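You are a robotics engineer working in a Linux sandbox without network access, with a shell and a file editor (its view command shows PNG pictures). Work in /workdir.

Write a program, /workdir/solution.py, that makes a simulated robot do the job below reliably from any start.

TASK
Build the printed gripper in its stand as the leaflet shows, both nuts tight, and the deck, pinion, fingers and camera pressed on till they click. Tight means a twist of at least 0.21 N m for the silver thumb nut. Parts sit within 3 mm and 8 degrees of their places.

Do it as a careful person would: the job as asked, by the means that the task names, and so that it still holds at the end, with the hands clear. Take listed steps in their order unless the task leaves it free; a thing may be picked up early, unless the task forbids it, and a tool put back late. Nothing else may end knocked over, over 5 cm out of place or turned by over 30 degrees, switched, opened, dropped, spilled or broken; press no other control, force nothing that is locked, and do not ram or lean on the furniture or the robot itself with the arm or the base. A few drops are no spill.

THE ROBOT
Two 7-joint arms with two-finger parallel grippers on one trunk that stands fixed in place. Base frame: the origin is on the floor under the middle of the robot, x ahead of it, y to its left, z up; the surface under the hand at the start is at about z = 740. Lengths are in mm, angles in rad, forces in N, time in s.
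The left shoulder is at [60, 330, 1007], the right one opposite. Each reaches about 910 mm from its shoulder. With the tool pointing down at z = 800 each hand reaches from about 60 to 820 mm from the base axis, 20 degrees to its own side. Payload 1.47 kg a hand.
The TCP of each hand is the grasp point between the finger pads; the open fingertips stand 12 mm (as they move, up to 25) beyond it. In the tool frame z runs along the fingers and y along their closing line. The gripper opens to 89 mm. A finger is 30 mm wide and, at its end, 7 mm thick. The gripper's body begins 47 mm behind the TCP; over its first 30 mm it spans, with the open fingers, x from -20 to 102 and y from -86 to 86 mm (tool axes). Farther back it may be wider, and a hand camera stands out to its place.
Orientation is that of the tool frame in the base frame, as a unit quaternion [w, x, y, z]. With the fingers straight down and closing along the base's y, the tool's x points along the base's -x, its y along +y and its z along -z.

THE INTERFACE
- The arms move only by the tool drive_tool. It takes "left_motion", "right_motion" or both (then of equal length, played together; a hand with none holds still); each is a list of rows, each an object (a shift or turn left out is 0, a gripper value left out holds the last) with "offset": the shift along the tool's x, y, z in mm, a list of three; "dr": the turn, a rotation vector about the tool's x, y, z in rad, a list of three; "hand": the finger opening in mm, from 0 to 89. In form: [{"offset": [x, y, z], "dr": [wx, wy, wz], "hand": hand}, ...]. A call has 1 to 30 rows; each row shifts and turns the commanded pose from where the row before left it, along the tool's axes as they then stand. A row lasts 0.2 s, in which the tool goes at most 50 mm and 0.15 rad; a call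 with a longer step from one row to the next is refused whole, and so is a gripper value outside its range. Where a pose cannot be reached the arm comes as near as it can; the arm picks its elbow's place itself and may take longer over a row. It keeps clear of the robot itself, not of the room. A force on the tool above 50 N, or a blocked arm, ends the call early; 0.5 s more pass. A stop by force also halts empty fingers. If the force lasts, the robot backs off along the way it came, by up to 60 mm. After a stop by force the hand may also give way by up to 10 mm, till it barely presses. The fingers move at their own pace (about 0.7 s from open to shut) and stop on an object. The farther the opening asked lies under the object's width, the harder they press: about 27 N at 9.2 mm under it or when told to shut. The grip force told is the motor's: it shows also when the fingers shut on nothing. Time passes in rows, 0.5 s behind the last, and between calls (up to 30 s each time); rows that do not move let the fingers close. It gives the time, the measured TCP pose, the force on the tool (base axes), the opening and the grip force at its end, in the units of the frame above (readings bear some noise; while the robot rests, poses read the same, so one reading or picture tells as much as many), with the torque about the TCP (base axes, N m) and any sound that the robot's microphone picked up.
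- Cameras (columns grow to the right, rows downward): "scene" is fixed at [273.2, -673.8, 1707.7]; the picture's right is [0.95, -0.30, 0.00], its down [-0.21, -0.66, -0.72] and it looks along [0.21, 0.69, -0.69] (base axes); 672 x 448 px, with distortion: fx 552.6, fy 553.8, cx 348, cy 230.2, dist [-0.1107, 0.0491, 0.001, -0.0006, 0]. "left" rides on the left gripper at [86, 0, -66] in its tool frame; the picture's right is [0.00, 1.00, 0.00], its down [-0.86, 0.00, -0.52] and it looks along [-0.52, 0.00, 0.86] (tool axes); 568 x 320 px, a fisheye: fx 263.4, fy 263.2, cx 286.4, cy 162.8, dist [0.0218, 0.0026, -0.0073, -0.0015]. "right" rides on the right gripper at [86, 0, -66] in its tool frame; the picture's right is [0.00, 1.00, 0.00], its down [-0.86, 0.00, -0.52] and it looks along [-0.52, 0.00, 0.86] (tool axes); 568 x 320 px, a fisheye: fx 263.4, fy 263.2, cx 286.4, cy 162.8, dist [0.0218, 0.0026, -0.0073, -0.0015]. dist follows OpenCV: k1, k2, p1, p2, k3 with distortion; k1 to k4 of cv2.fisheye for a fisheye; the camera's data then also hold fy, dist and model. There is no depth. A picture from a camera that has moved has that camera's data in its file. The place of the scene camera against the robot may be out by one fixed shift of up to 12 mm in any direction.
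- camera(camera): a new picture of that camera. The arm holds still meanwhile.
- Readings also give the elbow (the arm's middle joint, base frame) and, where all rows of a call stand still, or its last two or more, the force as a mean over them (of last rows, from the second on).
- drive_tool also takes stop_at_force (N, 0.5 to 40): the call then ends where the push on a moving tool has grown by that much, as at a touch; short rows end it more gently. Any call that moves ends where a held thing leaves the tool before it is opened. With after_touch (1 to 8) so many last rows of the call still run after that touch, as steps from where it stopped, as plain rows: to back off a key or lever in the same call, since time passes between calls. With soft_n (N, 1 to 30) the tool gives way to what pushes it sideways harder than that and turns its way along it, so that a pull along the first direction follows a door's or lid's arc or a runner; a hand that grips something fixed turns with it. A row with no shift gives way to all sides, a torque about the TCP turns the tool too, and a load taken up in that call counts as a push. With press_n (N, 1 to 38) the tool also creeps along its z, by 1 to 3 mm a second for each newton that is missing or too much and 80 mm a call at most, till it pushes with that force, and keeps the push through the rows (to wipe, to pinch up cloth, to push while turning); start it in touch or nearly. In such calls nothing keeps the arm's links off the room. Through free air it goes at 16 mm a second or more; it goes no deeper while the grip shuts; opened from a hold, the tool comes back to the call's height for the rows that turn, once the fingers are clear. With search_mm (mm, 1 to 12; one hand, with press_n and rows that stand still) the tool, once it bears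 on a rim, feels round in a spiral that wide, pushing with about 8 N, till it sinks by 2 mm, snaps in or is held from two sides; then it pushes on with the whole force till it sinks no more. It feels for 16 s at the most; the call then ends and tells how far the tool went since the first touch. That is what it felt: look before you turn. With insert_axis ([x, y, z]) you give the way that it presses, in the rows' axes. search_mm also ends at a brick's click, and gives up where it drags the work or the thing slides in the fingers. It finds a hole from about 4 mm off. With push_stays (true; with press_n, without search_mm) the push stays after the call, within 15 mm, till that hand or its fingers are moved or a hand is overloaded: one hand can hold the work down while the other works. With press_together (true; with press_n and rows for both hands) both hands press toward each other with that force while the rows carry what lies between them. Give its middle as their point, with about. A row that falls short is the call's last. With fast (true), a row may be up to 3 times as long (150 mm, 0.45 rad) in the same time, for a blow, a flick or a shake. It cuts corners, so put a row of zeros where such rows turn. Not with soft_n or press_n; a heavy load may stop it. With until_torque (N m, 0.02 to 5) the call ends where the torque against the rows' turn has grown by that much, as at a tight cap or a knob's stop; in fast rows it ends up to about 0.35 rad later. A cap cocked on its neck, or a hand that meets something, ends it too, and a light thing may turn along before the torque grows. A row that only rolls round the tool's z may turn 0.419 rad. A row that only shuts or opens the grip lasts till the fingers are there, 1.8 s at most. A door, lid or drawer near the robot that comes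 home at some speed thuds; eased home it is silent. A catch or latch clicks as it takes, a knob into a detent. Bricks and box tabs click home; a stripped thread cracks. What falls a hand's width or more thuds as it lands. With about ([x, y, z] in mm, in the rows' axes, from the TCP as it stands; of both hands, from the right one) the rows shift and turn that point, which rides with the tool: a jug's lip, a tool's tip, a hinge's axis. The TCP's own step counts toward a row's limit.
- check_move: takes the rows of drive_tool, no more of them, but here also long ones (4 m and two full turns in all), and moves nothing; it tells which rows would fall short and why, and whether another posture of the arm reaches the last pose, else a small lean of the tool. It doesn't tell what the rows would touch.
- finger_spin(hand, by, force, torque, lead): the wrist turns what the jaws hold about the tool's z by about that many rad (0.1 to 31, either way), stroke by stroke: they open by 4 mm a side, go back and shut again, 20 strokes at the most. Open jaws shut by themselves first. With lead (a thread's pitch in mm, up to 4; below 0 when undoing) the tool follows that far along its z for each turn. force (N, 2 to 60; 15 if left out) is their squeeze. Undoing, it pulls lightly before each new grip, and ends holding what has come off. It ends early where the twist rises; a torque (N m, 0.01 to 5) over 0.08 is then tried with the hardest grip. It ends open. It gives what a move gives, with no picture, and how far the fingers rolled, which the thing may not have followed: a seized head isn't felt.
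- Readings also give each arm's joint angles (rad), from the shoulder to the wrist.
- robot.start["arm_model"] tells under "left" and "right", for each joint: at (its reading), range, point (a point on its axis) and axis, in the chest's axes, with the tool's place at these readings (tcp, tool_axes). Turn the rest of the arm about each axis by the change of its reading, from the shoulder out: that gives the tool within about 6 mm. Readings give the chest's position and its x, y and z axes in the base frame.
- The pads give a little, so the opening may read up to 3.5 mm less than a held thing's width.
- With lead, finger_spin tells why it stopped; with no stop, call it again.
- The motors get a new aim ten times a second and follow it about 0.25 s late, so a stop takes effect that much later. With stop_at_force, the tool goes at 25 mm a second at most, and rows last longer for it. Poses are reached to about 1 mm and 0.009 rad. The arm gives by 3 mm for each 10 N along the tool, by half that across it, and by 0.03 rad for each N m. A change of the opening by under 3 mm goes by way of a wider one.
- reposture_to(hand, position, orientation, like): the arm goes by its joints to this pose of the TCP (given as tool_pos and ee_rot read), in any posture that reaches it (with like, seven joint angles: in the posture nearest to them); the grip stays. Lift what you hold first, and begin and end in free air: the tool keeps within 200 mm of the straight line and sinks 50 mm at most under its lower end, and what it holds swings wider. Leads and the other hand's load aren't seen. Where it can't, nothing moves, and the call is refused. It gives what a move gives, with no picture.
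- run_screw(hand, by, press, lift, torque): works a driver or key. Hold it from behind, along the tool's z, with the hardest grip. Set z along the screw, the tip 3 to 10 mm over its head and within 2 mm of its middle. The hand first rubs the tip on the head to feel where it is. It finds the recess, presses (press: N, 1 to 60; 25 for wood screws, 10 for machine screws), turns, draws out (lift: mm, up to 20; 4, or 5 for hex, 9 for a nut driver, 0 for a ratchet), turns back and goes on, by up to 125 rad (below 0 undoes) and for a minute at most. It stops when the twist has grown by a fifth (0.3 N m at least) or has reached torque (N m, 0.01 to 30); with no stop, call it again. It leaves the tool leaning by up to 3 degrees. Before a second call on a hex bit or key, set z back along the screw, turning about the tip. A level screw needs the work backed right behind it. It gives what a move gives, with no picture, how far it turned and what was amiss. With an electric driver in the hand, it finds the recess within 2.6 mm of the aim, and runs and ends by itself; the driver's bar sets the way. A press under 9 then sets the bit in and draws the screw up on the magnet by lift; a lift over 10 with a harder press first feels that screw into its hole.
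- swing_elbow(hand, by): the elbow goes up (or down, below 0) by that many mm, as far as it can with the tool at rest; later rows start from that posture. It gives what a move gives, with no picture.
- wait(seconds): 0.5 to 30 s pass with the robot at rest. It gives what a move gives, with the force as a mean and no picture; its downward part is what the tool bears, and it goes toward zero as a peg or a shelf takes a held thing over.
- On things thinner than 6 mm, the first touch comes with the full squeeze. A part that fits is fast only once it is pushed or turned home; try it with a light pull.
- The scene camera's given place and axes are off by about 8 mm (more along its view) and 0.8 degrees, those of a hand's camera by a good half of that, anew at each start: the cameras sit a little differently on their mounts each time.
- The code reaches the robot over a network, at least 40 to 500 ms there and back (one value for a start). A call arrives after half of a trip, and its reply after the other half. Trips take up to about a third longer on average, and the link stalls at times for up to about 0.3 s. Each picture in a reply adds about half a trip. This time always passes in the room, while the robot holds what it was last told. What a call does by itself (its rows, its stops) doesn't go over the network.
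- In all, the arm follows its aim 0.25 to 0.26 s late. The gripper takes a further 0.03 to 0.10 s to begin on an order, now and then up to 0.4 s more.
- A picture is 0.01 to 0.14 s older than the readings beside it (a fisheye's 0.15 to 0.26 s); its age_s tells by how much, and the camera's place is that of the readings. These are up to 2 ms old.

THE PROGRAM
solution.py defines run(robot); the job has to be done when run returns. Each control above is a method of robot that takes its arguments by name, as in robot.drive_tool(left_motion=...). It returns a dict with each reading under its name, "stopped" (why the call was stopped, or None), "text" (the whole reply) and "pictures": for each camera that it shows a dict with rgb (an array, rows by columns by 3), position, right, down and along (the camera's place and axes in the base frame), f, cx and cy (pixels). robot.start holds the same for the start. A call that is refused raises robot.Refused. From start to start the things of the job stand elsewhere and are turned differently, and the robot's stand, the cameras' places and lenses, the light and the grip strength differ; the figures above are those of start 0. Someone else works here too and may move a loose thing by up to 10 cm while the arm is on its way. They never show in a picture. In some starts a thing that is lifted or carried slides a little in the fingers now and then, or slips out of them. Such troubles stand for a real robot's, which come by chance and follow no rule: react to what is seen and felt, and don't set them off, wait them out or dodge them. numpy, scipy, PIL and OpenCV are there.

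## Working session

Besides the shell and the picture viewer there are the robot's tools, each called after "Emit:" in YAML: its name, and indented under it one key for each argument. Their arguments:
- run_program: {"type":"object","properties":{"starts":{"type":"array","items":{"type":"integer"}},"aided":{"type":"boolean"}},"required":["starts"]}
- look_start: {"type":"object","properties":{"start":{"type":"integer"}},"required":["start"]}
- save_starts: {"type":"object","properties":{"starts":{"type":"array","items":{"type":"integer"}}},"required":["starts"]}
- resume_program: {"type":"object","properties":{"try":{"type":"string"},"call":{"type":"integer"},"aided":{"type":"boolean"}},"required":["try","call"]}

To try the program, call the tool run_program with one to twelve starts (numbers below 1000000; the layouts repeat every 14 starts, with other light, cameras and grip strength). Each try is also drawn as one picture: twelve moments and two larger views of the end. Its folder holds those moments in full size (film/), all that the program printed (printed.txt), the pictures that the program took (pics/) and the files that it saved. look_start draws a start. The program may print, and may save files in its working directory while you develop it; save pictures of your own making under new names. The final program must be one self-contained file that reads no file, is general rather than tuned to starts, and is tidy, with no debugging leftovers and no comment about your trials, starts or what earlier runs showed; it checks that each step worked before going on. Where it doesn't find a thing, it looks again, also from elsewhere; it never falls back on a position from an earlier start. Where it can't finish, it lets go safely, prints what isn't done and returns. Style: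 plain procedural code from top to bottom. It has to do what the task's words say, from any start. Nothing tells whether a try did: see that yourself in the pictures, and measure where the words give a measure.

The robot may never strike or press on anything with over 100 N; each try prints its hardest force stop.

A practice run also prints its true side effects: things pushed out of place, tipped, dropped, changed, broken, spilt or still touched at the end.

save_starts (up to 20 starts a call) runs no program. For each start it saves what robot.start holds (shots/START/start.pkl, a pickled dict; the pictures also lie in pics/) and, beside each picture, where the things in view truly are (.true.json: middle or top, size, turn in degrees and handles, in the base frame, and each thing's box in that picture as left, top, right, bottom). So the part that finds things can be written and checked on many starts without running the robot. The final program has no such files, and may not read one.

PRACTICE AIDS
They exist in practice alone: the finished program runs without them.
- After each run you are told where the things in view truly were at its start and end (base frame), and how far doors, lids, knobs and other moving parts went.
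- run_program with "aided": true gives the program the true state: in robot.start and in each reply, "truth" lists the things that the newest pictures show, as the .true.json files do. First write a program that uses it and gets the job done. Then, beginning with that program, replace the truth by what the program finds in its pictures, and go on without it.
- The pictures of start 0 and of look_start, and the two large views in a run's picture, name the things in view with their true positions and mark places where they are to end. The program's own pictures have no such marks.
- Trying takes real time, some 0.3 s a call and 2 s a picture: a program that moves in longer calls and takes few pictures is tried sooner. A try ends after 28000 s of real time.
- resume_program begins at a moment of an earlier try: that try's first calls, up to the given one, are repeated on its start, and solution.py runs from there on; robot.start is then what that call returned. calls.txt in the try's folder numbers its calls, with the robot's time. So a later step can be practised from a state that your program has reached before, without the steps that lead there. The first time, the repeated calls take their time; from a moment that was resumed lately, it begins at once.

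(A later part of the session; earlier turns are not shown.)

```bash
cd /workdir; cat src/30_vision.py src/35_find.py
```

```text
# ---------------------------------------------------------------- pictures

MOUNT = shift(86.4, 0, -66) @ turn(y=-31.08) @ turn(z=90)  # a hand camera's nominal pose in its tool's frame


def as_view(hand, picture):
    """A hand camera's picture, with the camera's nominal pose and the tool's pose."""
    u, _, vt = np.linalg.svd(np.array([picture[k] for k in ("right", "down", "along")], float).T)
    nominal = shift(*picture["position"])
    nominal[:3, :3] = u @ vt
    return dict(hand=hand, nominal=nominal, tool=nominal @ inv(MOUNT), opening=opening_of(hand), rgb=picture["rgb"],
                tone=np.sqrt(picture["rgb"].astype(np.float32) * 255), focal=np.array([picture["f"], picture["fy"]]),
                centre=np.array([picture["cx"], picture["cy"]]), dist=np.array(picture["dist"], float))


def camera_pose(view):
    return view["nominal"] @ W["camera_error"][view["hand"]]


def pixels(view, points):
    """Where points in the camera's frame show in its fisheye picture."""
    r = np.hypot(points[..., 0], points[..., 1]) + 1e-9
    angle = np.minimum(np.arctan2(r, points[..., 2]), 1.5)
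    scale = angle * np.polyval(np.r_[view["dist"][::-1], 1], angle * angle) / r
    return points[..., :2] * scale[..., None] * view["focal"] + view["centre"]


def in_picture(view, uv, border=4):
    h, w = view["rgb"].shape[:2]
    return ((np.abs(uv[..., 0] - w / 2) < w / 2 - border) & (np.abs(uv[..., 1] - h / 2) < h / 2 - border)
            & (np.linalg.norm((uv - view["centre"]) / view["focal"], axis=-1) < 1.0))


def sample(image, uv):
    """The image's values at the given pixels, which may be in an array of any shape."""
    flat = uv.reshape(-1, 2).astype(np.float32)
    padded = np.resize(flat, (len(flat) // 1000 + 1, 1000, 2))
    values = cv2.remap(image, padded, None, cv2.INTER_LINEAR, borderMode=cv2.BORDER_REPLICATE)
    return values.reshape((-1,) + image.shape[2:])[:len(flat)].reshape(uv.shape[:-1] + image.shape[2:])


def hidden(hulls, points, eye, margin=-0.05):
    """Which points have one of the convex hulls between them and the eye."""
    rays = eye - points
    covered = np.zeros(len(points), bool)
    for normals, offsets in hulls:
        rate = rays @ normals.T
        t = (offsets + margin - points @ normals.T) / np.where(np.abs(rate) < 1e-9, 1e-9, rate)
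        covered |= np.maximum(np.where(rate < 0, t, -1).max(1), 1e-3) < np.where(rate >= 0, t, 1).min(1)
    return covered


def behind(view, T, points, others=()):
    """Which points of a thing at T are out of the picture, or behind the fingers or other things."""
    eye, world = camera_pose(view)[:3, 3], apply(T, points)
    covered = ~in_picture(view, pixels(view, apply(inv(camera_pose(view)), world)))
    if "fingers" not in view:
        view["fingers"] = [faces(s) for s in hand_solids(view["opening"])[5:]]
    back = inv(view["tool"])
    covered |= hidden(view["fingers"], apply(back, world), apply(back, eye), 0.8)
    for kind, U in others:
        back, other = inv(U), SHAPES[kind]
        local, local_eye = apply(back, world), apply(back, eye)
        ray = local.mean(0) - local_eye
        miss = np.linalg.norm(np.cross(other["middle"] - local_eye, ray)) / np.linalg.norm(ray)
        if miss < (np.linalg.norm(other["size"]) + np.linalg.norm(np.ptp(local, axis=0))) / 2:
            covered |= hidden(other["hulls"], local, local_eye, -0.3)
    return covered


def visible_edges(kind, T, view, others=(), every=1):
    """Points on the part's edges that the view shows, and the edges' directions, in the part's frame."""
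    s = SHAPES[kind]
    eye = apply(inv(T), camera_pose(view)[:3, 3])
    facing1, facing2 = (np.sum((eye - s["points"]) * s[n], axis=1) > 0 for n in ("n1", "n2"))
    k = np.flatnonzero(np.where(s["smooth"], facing1 != facing2, facing1 | facing2))[::every]
    k = k[~hidden(s["hulls"], s["points"][k], eye)]
    k = k[~behind(view, T, s["points"][k], others)] if len(k) else k
    return s["points"][k], s["along"][k]


def edge_pixels(view, to_camera, points, along):
    """The pixels of edge points and the edges' normals in the picture."""
    uv = pixels(view, apply(to_camera, points))
    tangent = pixels(view, apply(to_camera, points + 0.1 * along)) - uv
    return uv, tangent[:, ::-1] * [1, -1] / (np.linalg.norm(tangent, axis=1, keepdims=True) + 1e-9)


def nearest_edges(view, uv, normals, spread):
    """How far along each normal the likeliest edge of the picture lies, and its contrast."""
    s = np.arange(-2 * spread - 1, 2 * spread + 1.01, 0.5)
    across = uv[:, None] + s[:, None] * normals[:, None]
    side = normals[:, None, ::-1] * [1, -1]
    profile = sum(sample(view["tone"], across + k * side) for k in (-1, 0, 1)) / 3
    slope = np.linalg.norm(profile[:, 2:] - profile[:, :-2], axis=2)
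    peak = (slope[:, 1:-1] >= slope[:, 2:]) & (slope[:, 1:-1] > slope[:, :-2])
    merit = np.sqrt(slope[:, 1:-1]) * peak * np.exp(-0.5 * (s[2:-2] / spread) ** 2)
    i, k = np.arange(len(uv)), merit.argmax(1) + 1
    a, b, c = slope[i, k - 1], slope[i, k], slope[i, k + 1]
    return s[k + 1] + 0.25 * (a - c) / np.minimum(a - 2 * b + c, -1e-6), b * (merit.max(1) > 0)


def fit_edges(sights, frames, sigma, spreads):
    """Finds the parameters, each near 0 within its sigma, that put model edges on the pictures' edges.

    sights lists (view, points, along); frames(parameters) gives each one's pose in its camera.
    Returns the parameters and the share of the points that have an edge under them.
    """
    x, sigma = np.zeros(len(sigma)), np.asarray(sigma, float)
    free = np.flatnonzero(sigma)
    support = [np.zeros(1)]
    for spread in spreads:
        H, g, support = np.diag(sigma[free] ** -2.0), -x[free] / sigma[free] ** 2, [np.zeros(1)]
        now, varied = frames(x), [frames(x + 0.01 * np.eye(len(x))[j]) for j in free]
        for i, (view, points, along) in enumerate(sights):
            if len(points) == 0:
                continue
            uv, normals = edge_pixels(view, now[i], points, along)
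            miss, contrast = nearest_edges(view, uv, normals, spread)
            weight = np.clip((contrast - 2) / 15, 0, 1) / (1 + (2 * miss / spread) ** 2) ** 2
            J = np.array([np.sum((pixels(view, apply(f[i], points)) - uv) * normals, axis=1) / 0.01 for f in varied])
            H, g = H + (J * weight) @ J.T, g + J @ (weight * miss)
            support.append(np.clip((contrast - 2) / 6, 0, 1) * np.exp(-0.5 * (miss / 0.7) ** 2))
        x[free] += np.linalg.solve(H, g)
    return x, np.concatenate(support).mean()


def refine(kind, T, views, sigma, others=(), spreads=(3, 2, 1.5, 1, 1), axes=None):
    """Fits a part's pose near T. sigma holds its freedom along and about the axes (the base's, if none)."""
    pivot = shift(*apply(T, SHAPES[kind]["middle"]))
    if axes is not None:
        pivot[:3, :3] = axes[:3, :3]
    rest = inv(pivot) @ T
    sights = [(v,) + visible_edges(kind, T, v, others) for v in views]
    cameras = [inv(camera_pose(v)) @ pivot for v in views]
    x, support = fit_edges(sights, lambda x: [c @ nudge(x) @ rest for c in cameras], sigma, spreads)
    return pivot @ nudge(x) @ rest, support


# ---------------------------------------------------------------- finding things

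# Tints are log(red / green) and log(blue / green), less those of the table's wood.
TINTS = dict(rack=(0.44, -0.58), pinion=(0.0, -0.9), camera=(0.11, 0.7), finger=(0.83, 0.07), mast=(-1.0, 0.25),
             board=(-0.8, -0.19), deck=(-1.0, 0.66))
GREY = np.array([-0.17, 0.25])
# The range of log brightness of the grey things, less that of the wood.
GREYS = dict(tip=(-9, -0.65), case=(-1.5, 0.0), motor=(-9, 9), nut=(-0.6, 9), cover=(0.05, 9), stand=(-9, 9),
             block=(-9, -0.4))
COUNTS = dict(case=1, motor=1, deck=1, pinion=1, rack=2, cover=1, nut=2, finger=2, tip=2, board=1, mast=1, camera=1,
              block=1)
# The turn about its upright axis after which a part looks the same (0 for a round one).
PERIODS = dict(motor=90, pinion=30, cover=180, nut=0, tip=180, mast=90, camera=0, block=180, stand=180)
FLAT, FREE = (5, 5, 0, 0, 0, 10), (5, 5, 5, 10, 10, 10)  # a part's freedom on the table, and anywhere
REST_HEIGHT, SOCKET_HEIGHT = 14.3, 4.0  # of the cover on its rest and of the mast in its block


def ramp(x, x0, x1):
    return np.clip((x - x0) / (x1 - x0), 0, 1)


def tints(view):
    """The picture's tints and brightness, relative to the wood's."""
    if "tints" not in view:
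        log = np.log(cv2.GaussianBlur(view["rgb"].astype(np.float32), (0, 0), 0.6) + 6)
        tint, light = log[..., [0, 2]] - log[..., 1:2], log.mean(2)
        if view["hand"] not in W["wood"]:
            grid = np.mgrid[330:800:8, -150:420:8, W["table"]:W["table"] + 1].reshape(3, -1).T
            grid = grid[~behind(view, np.eye(4), grid)]
            W["wood"][view["hand"]] = np.median(sample(tint, pixels(view, apply(inv(camera_pose(view)), grid))), 0)
        tint = tint - W["wood"][view["hand"]]
        wood = np.linalg.norm(tint, axis=2) < 0.07
        view["tints"] = tint, light - np.median(light[wood] if wood.sum() > 500 else light)
    return view["tints"]


def likeness(view, kind):
    """How much each pixel has the colour of that kind of thing, from 0 to 1."""
    if ("like", kind) not in view:
        tint, light = tints(view)
        if kind == "wood":
            like = ramp(tint @ GREY / (GREY @ GREY), 0.5, 0.3) * ramp(np.linalg.norm(tint, axis=2), 0.35, 0.2)
            like *= ramp(light, -1.3, -0.9)
        else:
            colour = np.array(TINTS.get(kind, GREY))
            share = tint @ colour / (colour @ colour)
            aside = np.abs(tint @ [colour[1], -colour[0]]) / (colour @ colour)
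            if kind in TINTS:
                like = ramp(share, 0.3, 0.55) * ramp(aside / np.maximum(share, 0.3), 0.4, 0.2)
            else:
                like = np.maximum(ramp(share, 0.3, 0.55), ramp(light, -0.9, -1.3)) * ramp(share, 2.2, 1.7)
                like *= ramp(aside, 0.9, 0.55) * ramp(light, GREYS[kind][0] - 0.2, GREYS[kind][0])
                like *= ramp(light, GREYS[kind][1] + 0.2, GREYS[kind][1])
        view["like", kind] = (like * 255).astype(np.uint8)
    return view["like", kind] / np.float32(255)


def silhouette(kind, T, view):
    mask = np.zeros(view["rgb"].shape[:2], np.uint8)
    to_camera = inv(camera_pose(view)) @ T
    for solid in SHAPES[kind]["solids"]:
        corners = solid.reshape(-1, 3)
        uv = pixels(view, apply(to_camera, np.vstack([corners, (corners + np.roll(corners, 1, 0)) / 2])))
        cv2.fillConvexPoly(mask, cv2.convexHull(np.round(uv * 8).astype(np.int32)), 1, shift=3)
    return mask


def shown(kind, T, view, others=()):
    """The share of a part that is in the picture and not behind something else."""
    points = SHAPES[kind]["skin"]
    return 1 - behind(view, T, points[::1 + len(points) // 60], others).mean()


def colour_match(kind, T, view, others=()):
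    """Whether the part's colour fills its outline at T and ends there."""
    like, points = likeness(view, kind), SHAPES[kind]["skin"]
    points = points[~behind(view, T, points, others)]
    if len(points) < 3:
        return 0.0
    inside = sample(like, pixels(view, apply(inv(camera_pose(view)) @ T, points))).mean()
    mask = silhouette(kind, T, view)
    ring = cv2.dilate(mask, np.ones((9, 9))) > cv2.dilate(mask, np.ones((3, 3)))
    return inside * (1 - 0.8 * like[ring].mean()) if ring.any() else 0.0


def laid(kind, tilt):
    """The pose of a part that rests at that tilt, with its middle over the origin."""
    T = tilt @ shift(*-SHAPES[kind]["middle"])
    return raised(T, -apply(T, SHAPES[kind]["corners"])[:, 2].min())


def resting_poses(kind):
    """The ways a part is laid out on the table, each with the period of its turn."""
    T = laid(kind, turn(x=90 * (kind == "board")))
    return [(raised(T, z), PERIODS.get(kind, 360)) for z in (0, REST_HEIGHT)[:1 + (kind == "cover")]]


def tilted_poses(kind, directions):
    """The same with each of these directions of the part pointing down, but for those that look alike."""
    period, poses = PERIODS.get(kind, 360), []
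    for x, y, z in directions:
        around = wrap(np.degrees(np.arctan2(y, x)), period) if period > 30 and abs(z) < 0.999 else 0
        T = laid(kind, turn(y=np.degrees(np.arccos(np.clip(-z, -1, 1)))) @ turn(z=-around))
        if all(U[2, :3] @ (T @ turn(z=a))[2, :3] < 0.99 for U, _ in poses for a in range(0, 360, period or 360)):
            poses.append((T, period if abs(z) > 0.999 else 360))
    return poses


@functools.cache
def toppled_poses(kind):
    """The other ways in which a part can rest on the table."""
    if kind in ("block", "board", "cover"):
        return []
    s, stable = SHAPES[kind], []
    hull = spatial.ConvexHull(s["corners"])
    for plane in hull.equations:
        face = s["corners"][s["corners"] @ plane[:3] + plane[3] > -0.3]
        flat = np.linalg.svd(face - face.mean(0))[2][:2].T
        outline = cv2.convexHull((face @ flat).astype(np.float32))
        margin = cv2.pointPolygonTest(outline, (s["skin"].mean(0) @ flat).tolist(), True)
        if plane[2] > -0.99 and margin > -3.5 and (np.ptp(face[:, 2]) > 6 or cv2.contourArea(outline) > 100):
            stable.append((-margin, *plane[:3]))
    return tilted_poses(kind, [face[1:] for face in sorted(stable)])[:7]


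def edge_maps(view, kind, corner, size, zoom):
    """A shrunk window of the picture: its edges in 8 directions, and its likeness to the kind's colour."""
    M = np.array([[zoom, 0, -zoom * corner[0]], [0, zoom, -zoom * corner[1]]])
    tone, like = (cv2.warpAffine(cv2.GaussianBlur(image, (0, 0), 0.45 / zoom), M, (size, size),
                                 borderMode=cv2.BORDER_REPLICATE) for image in (view["tone"], likeness(view, kind)))
    gx, gy = (cv2.Sobel(tone, cv2.CV_32F, *d) / 8 for d in ((1, 0), (0, 1)))
    full = np.linalg.norm([gx, gy], axis=(0, 3)) + 1e-6
    maps = []
    for a in np.arange(8) * np.pi / 8:
        part = np.linalg.norm(gx * np.cos(a) + gy * np.sin(a), axis=2) / full
        maps.append(cv2.GaussianBlur(ramp(full, 1.5, 10) * part ** 4, (0, 0), 0.8))
    return np.array(maps), like


def search(kind, place, radius, views, rests, others=(), turns=None, freedom=FLAT):
    """The best fit of a part lying near the place in one of the resting poses: (score, pose)."""
    s = SHAPES[kind]
    extent = np.linalg.norm(s["size"]) / 2
    base = shift(place[0], place[1], W["table"])
    middle = apply(base @ rests[0][0], s["middle"])
    windows, step = [], 0.0
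    for view in views:
        to_camera = inv(camera_pose(view))
        uv = pixels(view, apply(to_camera, middle + np.vstack([np.zeros(3), np.eye(3)])))
        scale = np.linalg.norm(uv[1:] - uv[0], axis=1).max()
        zoom = min(1.0, 26 / (extent * scale))
        size = int(2.6 * zoom * scale * (extent + radius)) + 12
        corner = uv[0] - size / 2 / zoom
        windows.append((view, to_camera, corner, zoom, size, (uv[1:3] - uv[0]) * zoom,
                        *edge_maps(view, kind, corner, size, zoom)))
        step += 1.4 / (zoom * scale) / len(views)
    n = int(np.ceil(radius / step))
    moves = np.mgrid[-n:n + 1, -n:n + 1].reshape(2, -1).T * step
    skin, found = s["skin"][::1 + len(s["skin"]) // 40], []
    for index, (rest, period) in enumerate(rests):
        for angle in (np.arange(0, max(period, 1), 7.5) if turns is None else turns):
            T, score = base @ turn(z=angle) @ rest, np.zeros(len(moves))
            for view, to_camera, corner, zoom, size, jacobian, maps, like in windows:
                points, along = visible_edges(kind, T, view, others, 2)
                if len(points) < 8:
                    continue
                uv, normals = edge_pixels(view, to_camera @ T, points, along)
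                bins = np.round(np.arctan2(normals[:, 1], normals[:, 0]) * 8 / np.pi).astype(int) % 8
                uv = np.vstack([uv, pixels(view, apply(to_camera @ T, skin))])
                at = np.clip((uv - corner) * zoom + (moves @ jacobian)[:, None] + 0.5, 0, size - 1).astype(int)
                u, v, k = at[..., 0], at[..., 1], len(bins)
                score += maps[bins, v[:, :k], u[:, :k]].mean(1) * (0.3 + like[v[:, k:], u[:, k:]].mean(1))
            found.append((score.max(), index, angle, shift(*moves[score.argmax()]) @ T))
    tried, best = [], (0.0, base @ rests[0][0])
    coarse = 2 / min(w[3] for w in windows)
    for _, index, angle, T in sorted(found, key=lambda f: -f[0]):
        if len(tried) < 3 + len(rests) // 2 and all(
                i != index or abs(wrap(a - angle, max(rests[index][1], 1))) > 20 for i, a in tried):
            tried.append((index, angle))
            T, _ = refine(kind, T, views, freedom, others, (coarse, max(coarse / 2, 1.5)))
            best = max(best, judge(kind, T, views, others, freedom), key=lambda b: b[0])
    if kind in ("case", "deck"):  # these look nearly the same the other way round
        best = max((judge(kind, best[1] @ turn(z=a), views, others, freedom) for a in (0, 180)), key=lambda b: b[0])
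    return best


def judge(kind, T, views, others=(), freedom=FLAT):
    """Refines a part's pose and scores it by edges and colour: (score, pose)."""
    T, support = refine(kind, T, views, freedom, others, (2, 1.5, 1, 1))
    return support * np.sqrt(np.mean([colour_match(kind, T, v, others) for v in views])), T


def explained(kind, T, view, others=()):
    """The share of the picture's edges within a part's outline that are edges of its shape at T."""
    strength = np.linalg.norm([cv2.Sobel(view["tone"], cv2.CV_32F, *d) / 8 for d in ((1, 0), (0, 1))], axis=(0, 3))
    strength = ramp(strength, 3, 12) * cv2.dilate(silhouette(kind, T, view), np.ones((3, 3)))
    points, along = visible_edges(kind, T, view, others)
    uv = pixels(view, apply(inv(camera_pose(view)) @ T, np.vstack([points + d * along for d in (-0.6, 0, 0.6)])))
    drawn = np.zeros(strength.shape, np.uint8)
    drawn[tuple(np.round(uv[in_picture(view, uv, 2)]).astype(int).T[::-1])] = 1
    return strength[cv2.dilate(drawn, np.ones((3, 3))) > 0].sum() / (strength.sum() + 1)


def table_grid(z=0.0):
    return np.mgrid[240:1000:4, -400:680:4, 0:1][..., 0].transpose(1, 2, 0) + [0, 0, W["table"] + z]


def colour_map(kind, views, z):
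    """The likeness to a kind's colour over the table at the height z, and how many of the views show each cell."""
    grid, total, seen = table_grid(z), 0.0, 0.0
    for view in views:
        if "grid" not in view:
            cells = table_grid(10)[::2, ::2]
            clear = ~behind(view, np.eye(4), cells.reshape(-1, 3)).reshape(cells.shape[:2])
            view["grid"] = ndimage.binary_erosion(clear, border_value=1).repeat(2, 0).repeat(2, 1)
        local = apply(inv(camera_pose(view)), grid)
        weight = view["grid"] * (400 / np.linalg.norm(local, axis=2)) ** 2
        total, seen = total + weight * sample(likeness(view, kind), pixels(view, local)), seen + weight
    return total / np.maximum(seen, 1e-6), seen


def best_views(kind, T, views, count=2, others=()):
    """The views that show a part at T nearest and most fully."""
    merit = [shown(kind, T, v, others) ** 3 / np.linalg.norm(camera_pose(v)[:3, 3] - T[:3, 3]) for v in views]
    return [views[i] for i in np.argsort(merit)[::-1][:count] if merit[i] > 0.4 * max(merit)]


def candidates(kind, views, allowed, count, others=(), toppled=False):
    """Fits of a kind of part at the likeliest blobs of its colour in the allowed cells: [(score, pose)]."""
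    rests = toppled_poses(kind)[::-1] if toppled else resting_poses(kind)
    if not rests:
        return []
    size = np.abs(rests[-1][0][:3, :3]) @ SHAPES[kind]["size"]
    like, _ = colour_map(kind, views, apply(rests[-1][0], SHAPES[kind]["middle"])[2] * (1.3 if kind == "nut" else 0.8))
    width = np.sqrt(size[0] * size[1]) / 4
    blobs = ndimage.gaussian_filter(like, 0.35 * width) - 0.8 * ndimage.gaussian_filter(like, 0.9 * width)
    peaks = np.argwhere((blobs == ndimage.maximum_filter(blobs, int(width) | 1)) & (blobs > 0.03) & allowed)
    found = []
    for i, j in sorted(peaks, key=lambda p: -blobs[tuple(p)])[:count]:
        place = table_grid()[i, j]
        near = best_views(kind, shift(*place) @ rests[-1][0], views)
        if near:
            found.append(search(kind, place, 6 + 0.2 * size[:2].max(), near, rests, others))
    return found
```

```bash
cd /workdir; cat src/40_travel.py src/45_survey.py
```

```text
# ---------------------------------------------------------------- keeping clear of things

FLOOR_CORNER, FLOOR_CELLS = np.array([100.0, -550.0]), (950, 1250)
BALL = np.vstack([level(circle(1, n=12), 0), level(circle(0.7, n=6), -0.7), [[0, 0, -1]]])
PARKED = dict(left=shift(330, 290, 1000) @ turn(z=180) @ DOWN, right=shift(260, -370, 930) @ turn(z=180) @ DOWN)


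@functools.cache
def grown_room(margin):
    return cv2.dilate(W["room"], np.ones((2 * margin + 1,) * 2))


def terrain(margin, without=None, more=(), below=np.inf):
    """The heights of the room and of all that begins below a level, in cells of 1 mm, grown by the margin."""
    things = [(kind, T, margin) for kind, T in known(without)] + list(more)
    solids = [(apply(T, s.reshape(-1, 3)), m) for kind, T, m in things for s in SHAPES[kind]["solids"]]
    ground = np.zeros(FLOOR_CELLS, np.float32)
    for corners, grow in sorted((s for s in solids if s[0][:, 2].min() < below), key=lambda s: s[0][:, 2].max()):
        outline = (corners[:, None, :2] + circle(grow - 0.3, n=8) - FLOOR_CORNER).reshape(-1, 2)[:, ::-1]
        cv2.fillConvexPoly(ground, cv2.convexHull(np.round(outline * 8).astype(np.int32)), corners[:, 2].max(), shift=3)
    return np.maximum(ground, grown_room(margin), out=ground)


def skyline(without=None, more=()):
    """What a hand travels over: the terrain, but no lower than a loose part that someone may have moved."""
    return np.maximum(terrain(10, without, more), W["table"] + 52)


def headroom(points, ground):
    i, j = np.clip(points[:, :2] - FLOOR_CORNER + 0.5, 0, np.subtract(FLOOR_CELLS, 1)).astype(int).T
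    return np.min(points[:, 2] - ground[i, j], initial=np.inf)


@functools.cache
def hand_skin(opening):
    """Points over the hand's surface, in the tool frame."""
    points = []
    for solid in hand_solids(opening):
        low, high = solid.min((0, 1)), solid.max((0, 1))
        counts = 2 + ((high - low) / (5 if high[2] > -20 else 9)).astype(int)
        grid = np.stack(np.meshgrid(*map(np.linspace, low, high, counts)), -1).reshape(-1, 3)
        points.append(grid[np.any((grid == low) | (grid == high), axis=1)])
    return np.vstack(points)


def arm_skin(hand, q):
    p = forward(hand, q)[1]
    return np.vstack([c + r * BALL for c, r in ((p[3], 100), ((p[3] + p[5]) / 2, 85), (p[5], 92), (p[6], 55))])


def loaded_skin(hand):
    """Points over the hand and over what it holds."""
    load = held_by(hand)
    points = hand_skin(round(opening_of(hand)))
    return points if load is None else np.vstack([points, apply(load["in_hand"], SHAPES[load["kind"]]["skin"])])


def hovering(T, points, ground, least=25):
    """T raised till these points, given in its frame, are well above the ground."""
    return raised(T, np.clip(18 - headroom(apply(T, points), ground), least, 160))


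def rise(hand):
    carry(hand, hovering(tool_pose(hand), loaded_skin(hand), skyline()), step=10)


def keep_clear(hand, points):
    """Lifts the hand if these points of it are close over something."""
    if headroom(apply(tool_pose(hand), points), skyline()) < 12:
        carry(hand, hovering(tool_pose(hand), points, skyline()), step=10)


def ready_grip(hand, opening):
    """Sets the empty fingers to that opening, where they touch nothing."""
    keep_clear(hand, np.vstack([hand_skin(round(w)) for w in np.linspace(opening_of(hand), opening, 4)]))
    set_grip(hand, opening)


def reachable(hand, T, ground):
    q = posture(hand, T)
    return q is not None and headroom(arm_skin(hand, q), ground) > 0


def way_is_clear(hand, postures, ground):
    points = loaded_skin(hand)[::3]
    return all(headroom(np.vstack([apply(forward(hand, q)[0], points), arm_skin(hand, q)]), ground) > 8
               for a, b in zip(postures, postures[1:])
               for q in np.linspace(a, b, int(np.abs(b - a).max() / 0.04) + 3)[1:-1])


def lifted(hand, T, height, inward):
    """T at that height over the table or more, and drawn toward the table's middle till the arm reaches it."""
    middle = np.array([430.0, 0.3 * shoulder(hand)[1], max(T[2, 3], W["table"] + height)])
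    for share in np.linspace(inward, 1, 11):
        U = shift(*(middle - T[:3, 3]) * [share, share, 1]) @ T
        if posture(hand, U) is not None:
            return U
    return T


def swing(hand, T, q, splits=3):
    """Takes the arm to T and the joint angles q, in halves if the robot won't go there at once."""
    try:
        stopped = reposture(hand, T, q)
    except Refusal:
        if not splits:
            raise
        half = (joints_of(hand) + q) / 2
        swing(hand, forward(hand, half)[0], half, splits - 1)
        return swing(hand, T, q, splits - 1)
    if stopped:
        raise Trouble(f"the {hand} arm was stopped on its way: {stopped}")


def travel(hand, T):
    """Takes the hand to T by its joints, over and around what stands in the way."""
    other = HANDS[hand == "left"]
    if W["at_work"] == other:
        W["at_work"] = None
        travel(other, PARKED[other])
    keep_clear(hand, loaded_skin(hand))
    start, ground = tool_pose(hand), skyline()
    routes = [[T]]
    for inward, height in itertools.product((0, 0.3, 1), (130, 160, 200, 260, 320)):
        a, b = lifted(hand, start, height, inward), lifted(hand, T, height, inward)
        routes += [[b, T], [a, T], [a, b, T]]
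    for route in routes:
        postures = [posture(hand, U) for U in route]
        if all(q is not None for q in postures) and way_is_clear(hand, [joints_of(hand)] + postures, ground):
            break
    else:
        raise Refusal(f"the {hand} hand has no clear way")
    W["at_work"] = W["at_work"] if T is PARKED[hand] else hand
    for U, q in zip(route, postures):
        swing(hand, U, q)


def look(hand):
    """A picture from the hand's camera, once the arm has come to rest."""
    command("wait", seconds=0.5)
    view = as_view(hand, W["robot"].camera(camera=hand)["pictures"][hand])
    W["bias"][hand] = view["tool"][:3, 3] - W["read"][hand + "_tool_pos"]
    return view


def look_at(hand, aim, distance, stances):
    """A picture of a point from the first (yaw, pitch) of the tool that is within reach, or None."""
    ground = skyline()
    for yaw, pitch in stances:
        T = turn(z=yaw) @ turn(y=pitch) @ DOWN
        T = shift(*aim - apply(T @ MOUNT, [0, 0, distance])) @ T
        if headroom(apply(T, loaded_skin(hand)), ground) > 15 and reachable(hand, T, ground):
            with contextlib.suppress(Refusal):
                travel(hand, T)
                return look(hand)
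    return None


def nearer_hands(point):
    return sorted(HANDS, key=lambda hand: np.linalg.norm(point - shoulder(hand)) - 60 * (hand == "left"))


def views_around(point, distance, yaws):
    """Close pictures of a point from those of these sides that a hand reaches."""
    for hand in nearer_hands(point):
        ready_grip(hand, 89)
        views = [look_at(hand, point, distance, [(yaw, -10), (yaw, 5), (yaw, 25)])
                 or look_at(hand, point, distance + 40, [(yaw, -10), (yaw, 5), (yaw, 25)]) for yaw in yaws]
        if any(views):
            return list(filter(None, views))
    return []


# ---------------------------------------------------------------- the table

def stand_in(view, stand):
    """Where the corners of the stand show in a picture, and how sure that is."""
    fits = []
    for z in (-5, 0, 5):
        T = search("stand", stand[:2, 3], 14, [view], [(shift(z=z), 360)], turns=[heading(stand)])[1]
        fits.append(refine("stand", T, [view], (3, 3, 3, 0.2, 0.2, 1), spreads=(2, 2, 1.5, 1, 1, 1)))
    T, support = max(fits, key=lambda f: f[1])
    return pixels(view, apply(inv(camera_pose(view)) @ T, SHAPES["stand"]["corners"])), support


def calibrate(stand, views):
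    """Finds how the cameras truly sit on the hands from pictures of the stand. Returns the stand's pose."""
    def frames(x):
        errors = {hand: W["camera_error"][hand] @ nudge(x[6 * i + 6:]) for i, hand in enumerate(HANDS)}
        return [inv(v["nominal"] @ errors[v["hand"]]) @ stand @ nudge(x) for v in views]

    def misses(x):
        off = [(pixels(v, apply(T, SHAPES["stand"]["corners"])) - uv) * sure ** 3
               for v, T, (uv, sure) in zip(views, frames(x), seen)]
        return np.r_[np.ravel(off) / 3, x / sigma]

    seen = [stand_in(view, stand) for view in views]
    sigma = np.array([8, 8, 0.5, 0.02, 0.02, 2] + [4, 4, 4, 0.4, 0.4, 0.4] * 2)
    x = optimize.least_squares(misses, np.zeros(18), loss="soft_l1", f_scale=0.3).x
    for spreads in ((1.5, 1.5, 1), (1, 1, 1), None):
        stand = stand @ nudge(x)
        for i, hand in enumerate(HANDS):
            W["camera_error"][hand] = W["camera_error"][hand] @ nudge(x[6 * i + 6:])
        if spreads:
            sights = [(v,) + visible_edges("stand", stand, v) for v in views]
            x, support = fit_edges(sights, frames, sigma / 4, spreads)
    return stand, support


def footprints(things, margin):
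    """The cells of the table's grid that these things cover."""
    covered = np.zeros(table_grid().shape[:2], np.uint8)
    for kind, T in things:
        for solid in SHAPES[kind]["solids"]:
            outline = (apply(T, solid.reshape(-1, 3)) - table_grid()[0, 0])[:, 1::-1] * 2
            cv2.fillConvexPoly(covered, cv2.convexHull(outline.astype(np.int32)), 1, shift=3)
    return ndimage.distance_transform_edt(covered == 0) * 4 <= margin


def known(without=None):
    return [(t["kind"], t["pose"]) for t in W["things"] if t is not without and not t["hand"]]


def add_thing(kind, pose, fixed=False):
    W["things"].append(dict(kind=kind, pose=pose, fixed=fixed, hand=None, perched=False))
    return W["things"][-1]


def find_bounds(views):
    """Where the table's wood ends: at the wall to the left and at the leaflet behind the stand."""
    wood, _ = colour_map("wood", views, 0)
    x, y = table_grid()[:, 0, 0], table_grid()[0, :, 1]
    along_wall = np.percentile(wood[(x > 450) & (x < 850)], 50, axis=0)
    along_leaflet = np.percentile(wood[:, np.abs(y - W["stand"][1, 3]) < 150], 85, axis=1)
    W["wall"] = y[(y > W["stand"][1, 3] + 200) & ((along_wall < 0.5) | (y == y[-1]))][0] - 6
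    W["leaflet"] = x[(x > W["stand"][0, 3] + 150) & ((along_leaflet < 0.5) | (x == x[-1]))][0] - 2


def map_room(views):
    """The heights of the table, the wall, the leaflet and whatever else is not a known thing."""
    wood, _ = colour_map("wood", views, 0)
    clutter = ndimage.binary_opening((wood < 0.7) & ~footprints(known(), 16), np.ones((9, 9)))
    x, y = table_grid()[..., 0], table_grid()[..., 1]
    clutter &= (y < W["wall"]) & (x > 280)
    runs, _ = ndimage.label(wood[np.searchsorted(x[:, 0], W["leaflet"] + 8)] < 0.5)
    span = ndimage.binary_dilation(runs == runs[np.searchsorted(y[0], W["stand"][1, 3])], iterations=5)
    beyond = x - W["leaflet"] - np.where(span, 0, 90)
    heights = np.maximum(80 * (clutter & ~(span & (beyond > -30))), (beyond > -3) * (10 + 2.7 * beyond))
    heights = np.where(y < W["wall"], heights, 2000)
    i, j = [np.clip((np.arange(n) + a - b + 2) // 4, 0, m - 1).astype(int)
            for n, a, b, m in zip(FLOOR_CELLS, FLOOR_CORNER, table_grid()[0, 0], wood.shape)]
    W["room"] = (W["table"] + heights[np.ix_(i, j)]).astype(np.float32)
    grown_room.cache_clear()


def missing(kind):
    return COUNTS[kind] - sum(t["kind"] == kind for t in W["things"])


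def in_socket(kind, T):
    """The pose T, raised if it is that of the mast standing in its block."""
    held = kind == "mast" and lean(T) < 10 and any(k == "block" and apart(T, U) < 45 for k, U in known())
    return raised(T, W["table"] + SOCKET_HEIGHT - T[2, 3]) if held else T


def rests_at(kind, place):
    """A part's resting poses at that place, where the mast may stand in its block."""
    base = shift(*place[:2], W["table"])
    return [(inv(base) @ in_socket(kind, base @ T), period) for T, period in resting_poses(kind)]


def accept(fits, least):
    """Adds the best of these fits, (kind, score, pose), while their kind is missing and their place is free."""
    for kind, score, T in sorted(fits, key=lambda f: -f[1]):
        middle = apply(T, SHAPES[kind]["middle"])
        taken = any(within(SHAPES[k]["hulls"], apply(inv(U), [[*middle[:2], U[2, 3] + 3], middle]), 4).any()
                    for k, U in known() if {k, kind} not in ({"mast", "block"}, {"cover", "rest"}))
        mistaken = score < 0.6 and any(k == kind and np.linalg.norm(middle - m) < 20 for k, m in W["mistaken"])
        if score > least and missing(kind) > 0 and not taken and not mistaken:
            add_thing(kind, T)["score"] = score


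def find_things(views):
    """Finds the loose things anew: where they were last seen, then the surest of the rest, and toppled ones last."""
    last_seen = [(t["kind"], t["pose"]) for t in W["things"] if not (t["fixed"] or t["hand"] or t["perched"])]
    W["things"] = [t for t in W["things"] if t["fixed"] or t["hand"]]
    near = [(kind, T, best_views(kind, T, views, 2, known())) for kind, T in last_seen]
    accept([(kind, *judge(kind, T, vs, known())) for kind, T, vs in near if vs], 0.5)
    x, y = table_grid()[..., 0], table_grid()[..., 1]
    far_edge = W["leaflet"] + np.where(np.abs(y - W["stand"][1, 3]) > 220, 25, -10)
    on_table = (y < W["wall"] - 5) & (x > 260) & (x < far_edge)
    for least, extra, toppled in ((0.55, 1, False), (0.4, 5, False), (0.35, 3, True), (0.25, 3, False), (0.2, 3, True)):
        allowed = on_table & ~footprints([k for k in known() if k[0] not in ("block", "rest")], 5)
        accept([(kind, *fit) for kind in COUNTS if missing(kind) > 0
                for fit in candidates(kind, views, allowed, missing(kind) + extra, known(), toppled)], least)
    for thing in W["things"]:
        if not thing["fixed"] and not thing["hand"]:
            thing["pose"] = in_socket(thing["kind"], thing["pose"])


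def survey_views(offset=0):
    """Pictures of the whole table from above."""
    lines = [("right", -130, (420, 590, 760)), ("left", 90, (420, 590, 760)), ("left", 300, (760, 590, 420))]
    views = [look_at(hand, np.array([x - offset, y - offset, W["table"]]), 290, [(180, 22), (180, 32)])
             for hand, y, xs in lines for x in xs]
    return [view for view in views if view is not None]


def climb(kind, T, views, others, freedom=FREE):
    """Improves the fit of a part by trying steps around it, wide ones if it may lie at any tilt: (score, pose)."""
    sizes, spreads = ((5, 5, 5, 8, 8, 8), (8, 6, 4, 3)) if freedom is FREE else ((1.5, 1.5, 0, 0, 0, 3), (1.5,))
    steps = np.unique(np.vstack([np.zeros(6), np.diag(sizes), -np.diag(sizes)]) + 0.0, axis=0)
    best = (0.0, T)
    for _ in range(8):
        score, T = best
        pivot = shift(*apply(T, SHAPES[kind]["middle"]))
        for step in steps:
            U, _ = refine(kind, pivot @ nudge(step) @ inv(pivot) @ T, views, freedom, others, spreads)
            best = max(best, judge(kind, U, views, others, freedom), key=lambda b: b[0])
        if best[0] < score + 0.01:
            break
    return best


def study(thing):
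    """Finds out from all sides how a part lies that may have toppled. Forgets it if it isn't there."""
    kind, others = thing["kind"], known(thing)
    middle = apply(thing["pose"], SHAPES[kind]["middle"])
    views, score = views_around(middle, 175, (270, 180, 90)), 0.0
    if views:
        rests = rests_at(kind, middle) + toppled_poses(kind)
        fits = [search(kind, middle, 14, views, [rest], others) for rest in rests]
        score, T = max(fits, key=lambda f: f[0] * np.mean([explained(kind, f[1], v, others) for v in views]))
        leaning = climb(kind, T, views, others) if score < 0.5 else (0.0, T)
        if leaning[0] > max(score + 0.15, 0.45):
            (score, T), thing["perched"] = leaning, True
        thing.update(pose=T, score=score)
    if score < 0.3:
        forget(thing)
        W["mistaken"].append((kind, middle))


def colour_peaks(kind, views):
    """The places on and around the gripper that show the kind's colour from most sides."""
    grid = apply(W["stand"], np.mgrid[-132:133:4, -112:113:4, 6:140:4].transpose(1, 2, 3, 0))
    total = 0.0
    for view in views:
        like = likeness(view, kind)
        for other, T in known():
            mask = silhouette(other, T, view)
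            if mask.any() and like[mask > 0].mean() > 0.3:
                like[cv2.dilate(mask, np.ones((5, 5))) > 0] = 0
        uv = pixels(view, apply(inv(camera_pose(view)), grid))
        total = total + sample(like, uv) * in_picture(view, uv) / len(views)
    total = ndimage.gaussian_filter(total ** 2, np.sort(SHAPES[kind]["size"])[1] / 16)
    peaks = np.argwhere((total == ndimage.maximum_filter(total, 7)) & (total > 0.02))
    return [grid[tuple(p)] for p in sorted(peaks, key=lambda p: -total[tuple(p)])[:3]]


def find_fallen(kind, goal):
    """Looks for a lost part on and around the gripper, at any tilt."""
    views, others = views_around(W["stand"][:3, 3] + [0, 0, 60], 215, range(30, 360, 60)), known()
    if not views:
        raise Trouble("no camera gets a close look at the gripper")
    starts = [raised(goal, z) for z in (2, 15, 30)]
    directions = sorted((d for d in itertools.product((-1, 0, 1), repeat=3) if any(d)), key=np.linalg.norm)
    tilts = tilted_poses(kind, [d / np.linalg.norm(d) for d in directions])
    for place in colour_peaks(kind, views):
        height = place[2] - W["table"]
        rests = [(raised(T, height - apply(T, SHAPES[kind]["middle"])[2]), period) for T, period in tilts]
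        near = best_views(kind, shift(*place[:2], W["table"]) @ rests[0][0], views, 3, others) or views
        starts.append(search(kind, place, 10, near, rests, others, freedom=FREE)[1])
    fits = [climb(kind, T, best_views(kind, T, views, 4, others) or views, others) for T in starts]
    enough = 0.2 if kind == "rack" else 0.5  # of a rack in its channel only the post shows
    fits = [(score * ramp(np.sort([shown(kind, T, v, others) for v in views])[-3:].mean(), 0.1, enough), T)
            for score, T in fits]
    twins = [apply(U, SHAPES[kind]["middle"]) for k, U in others if k == kind]
    for score, T in sorted(fits, key=lambda f: -f[0]):
        if score > 0.3 and all(np.linalg.norm(apply(T, SHAPES[kind]["middle"]) - twin) > 10 for twin in twins):
            add_thing(kind, T).update(score=score, perched=True)
            return
```

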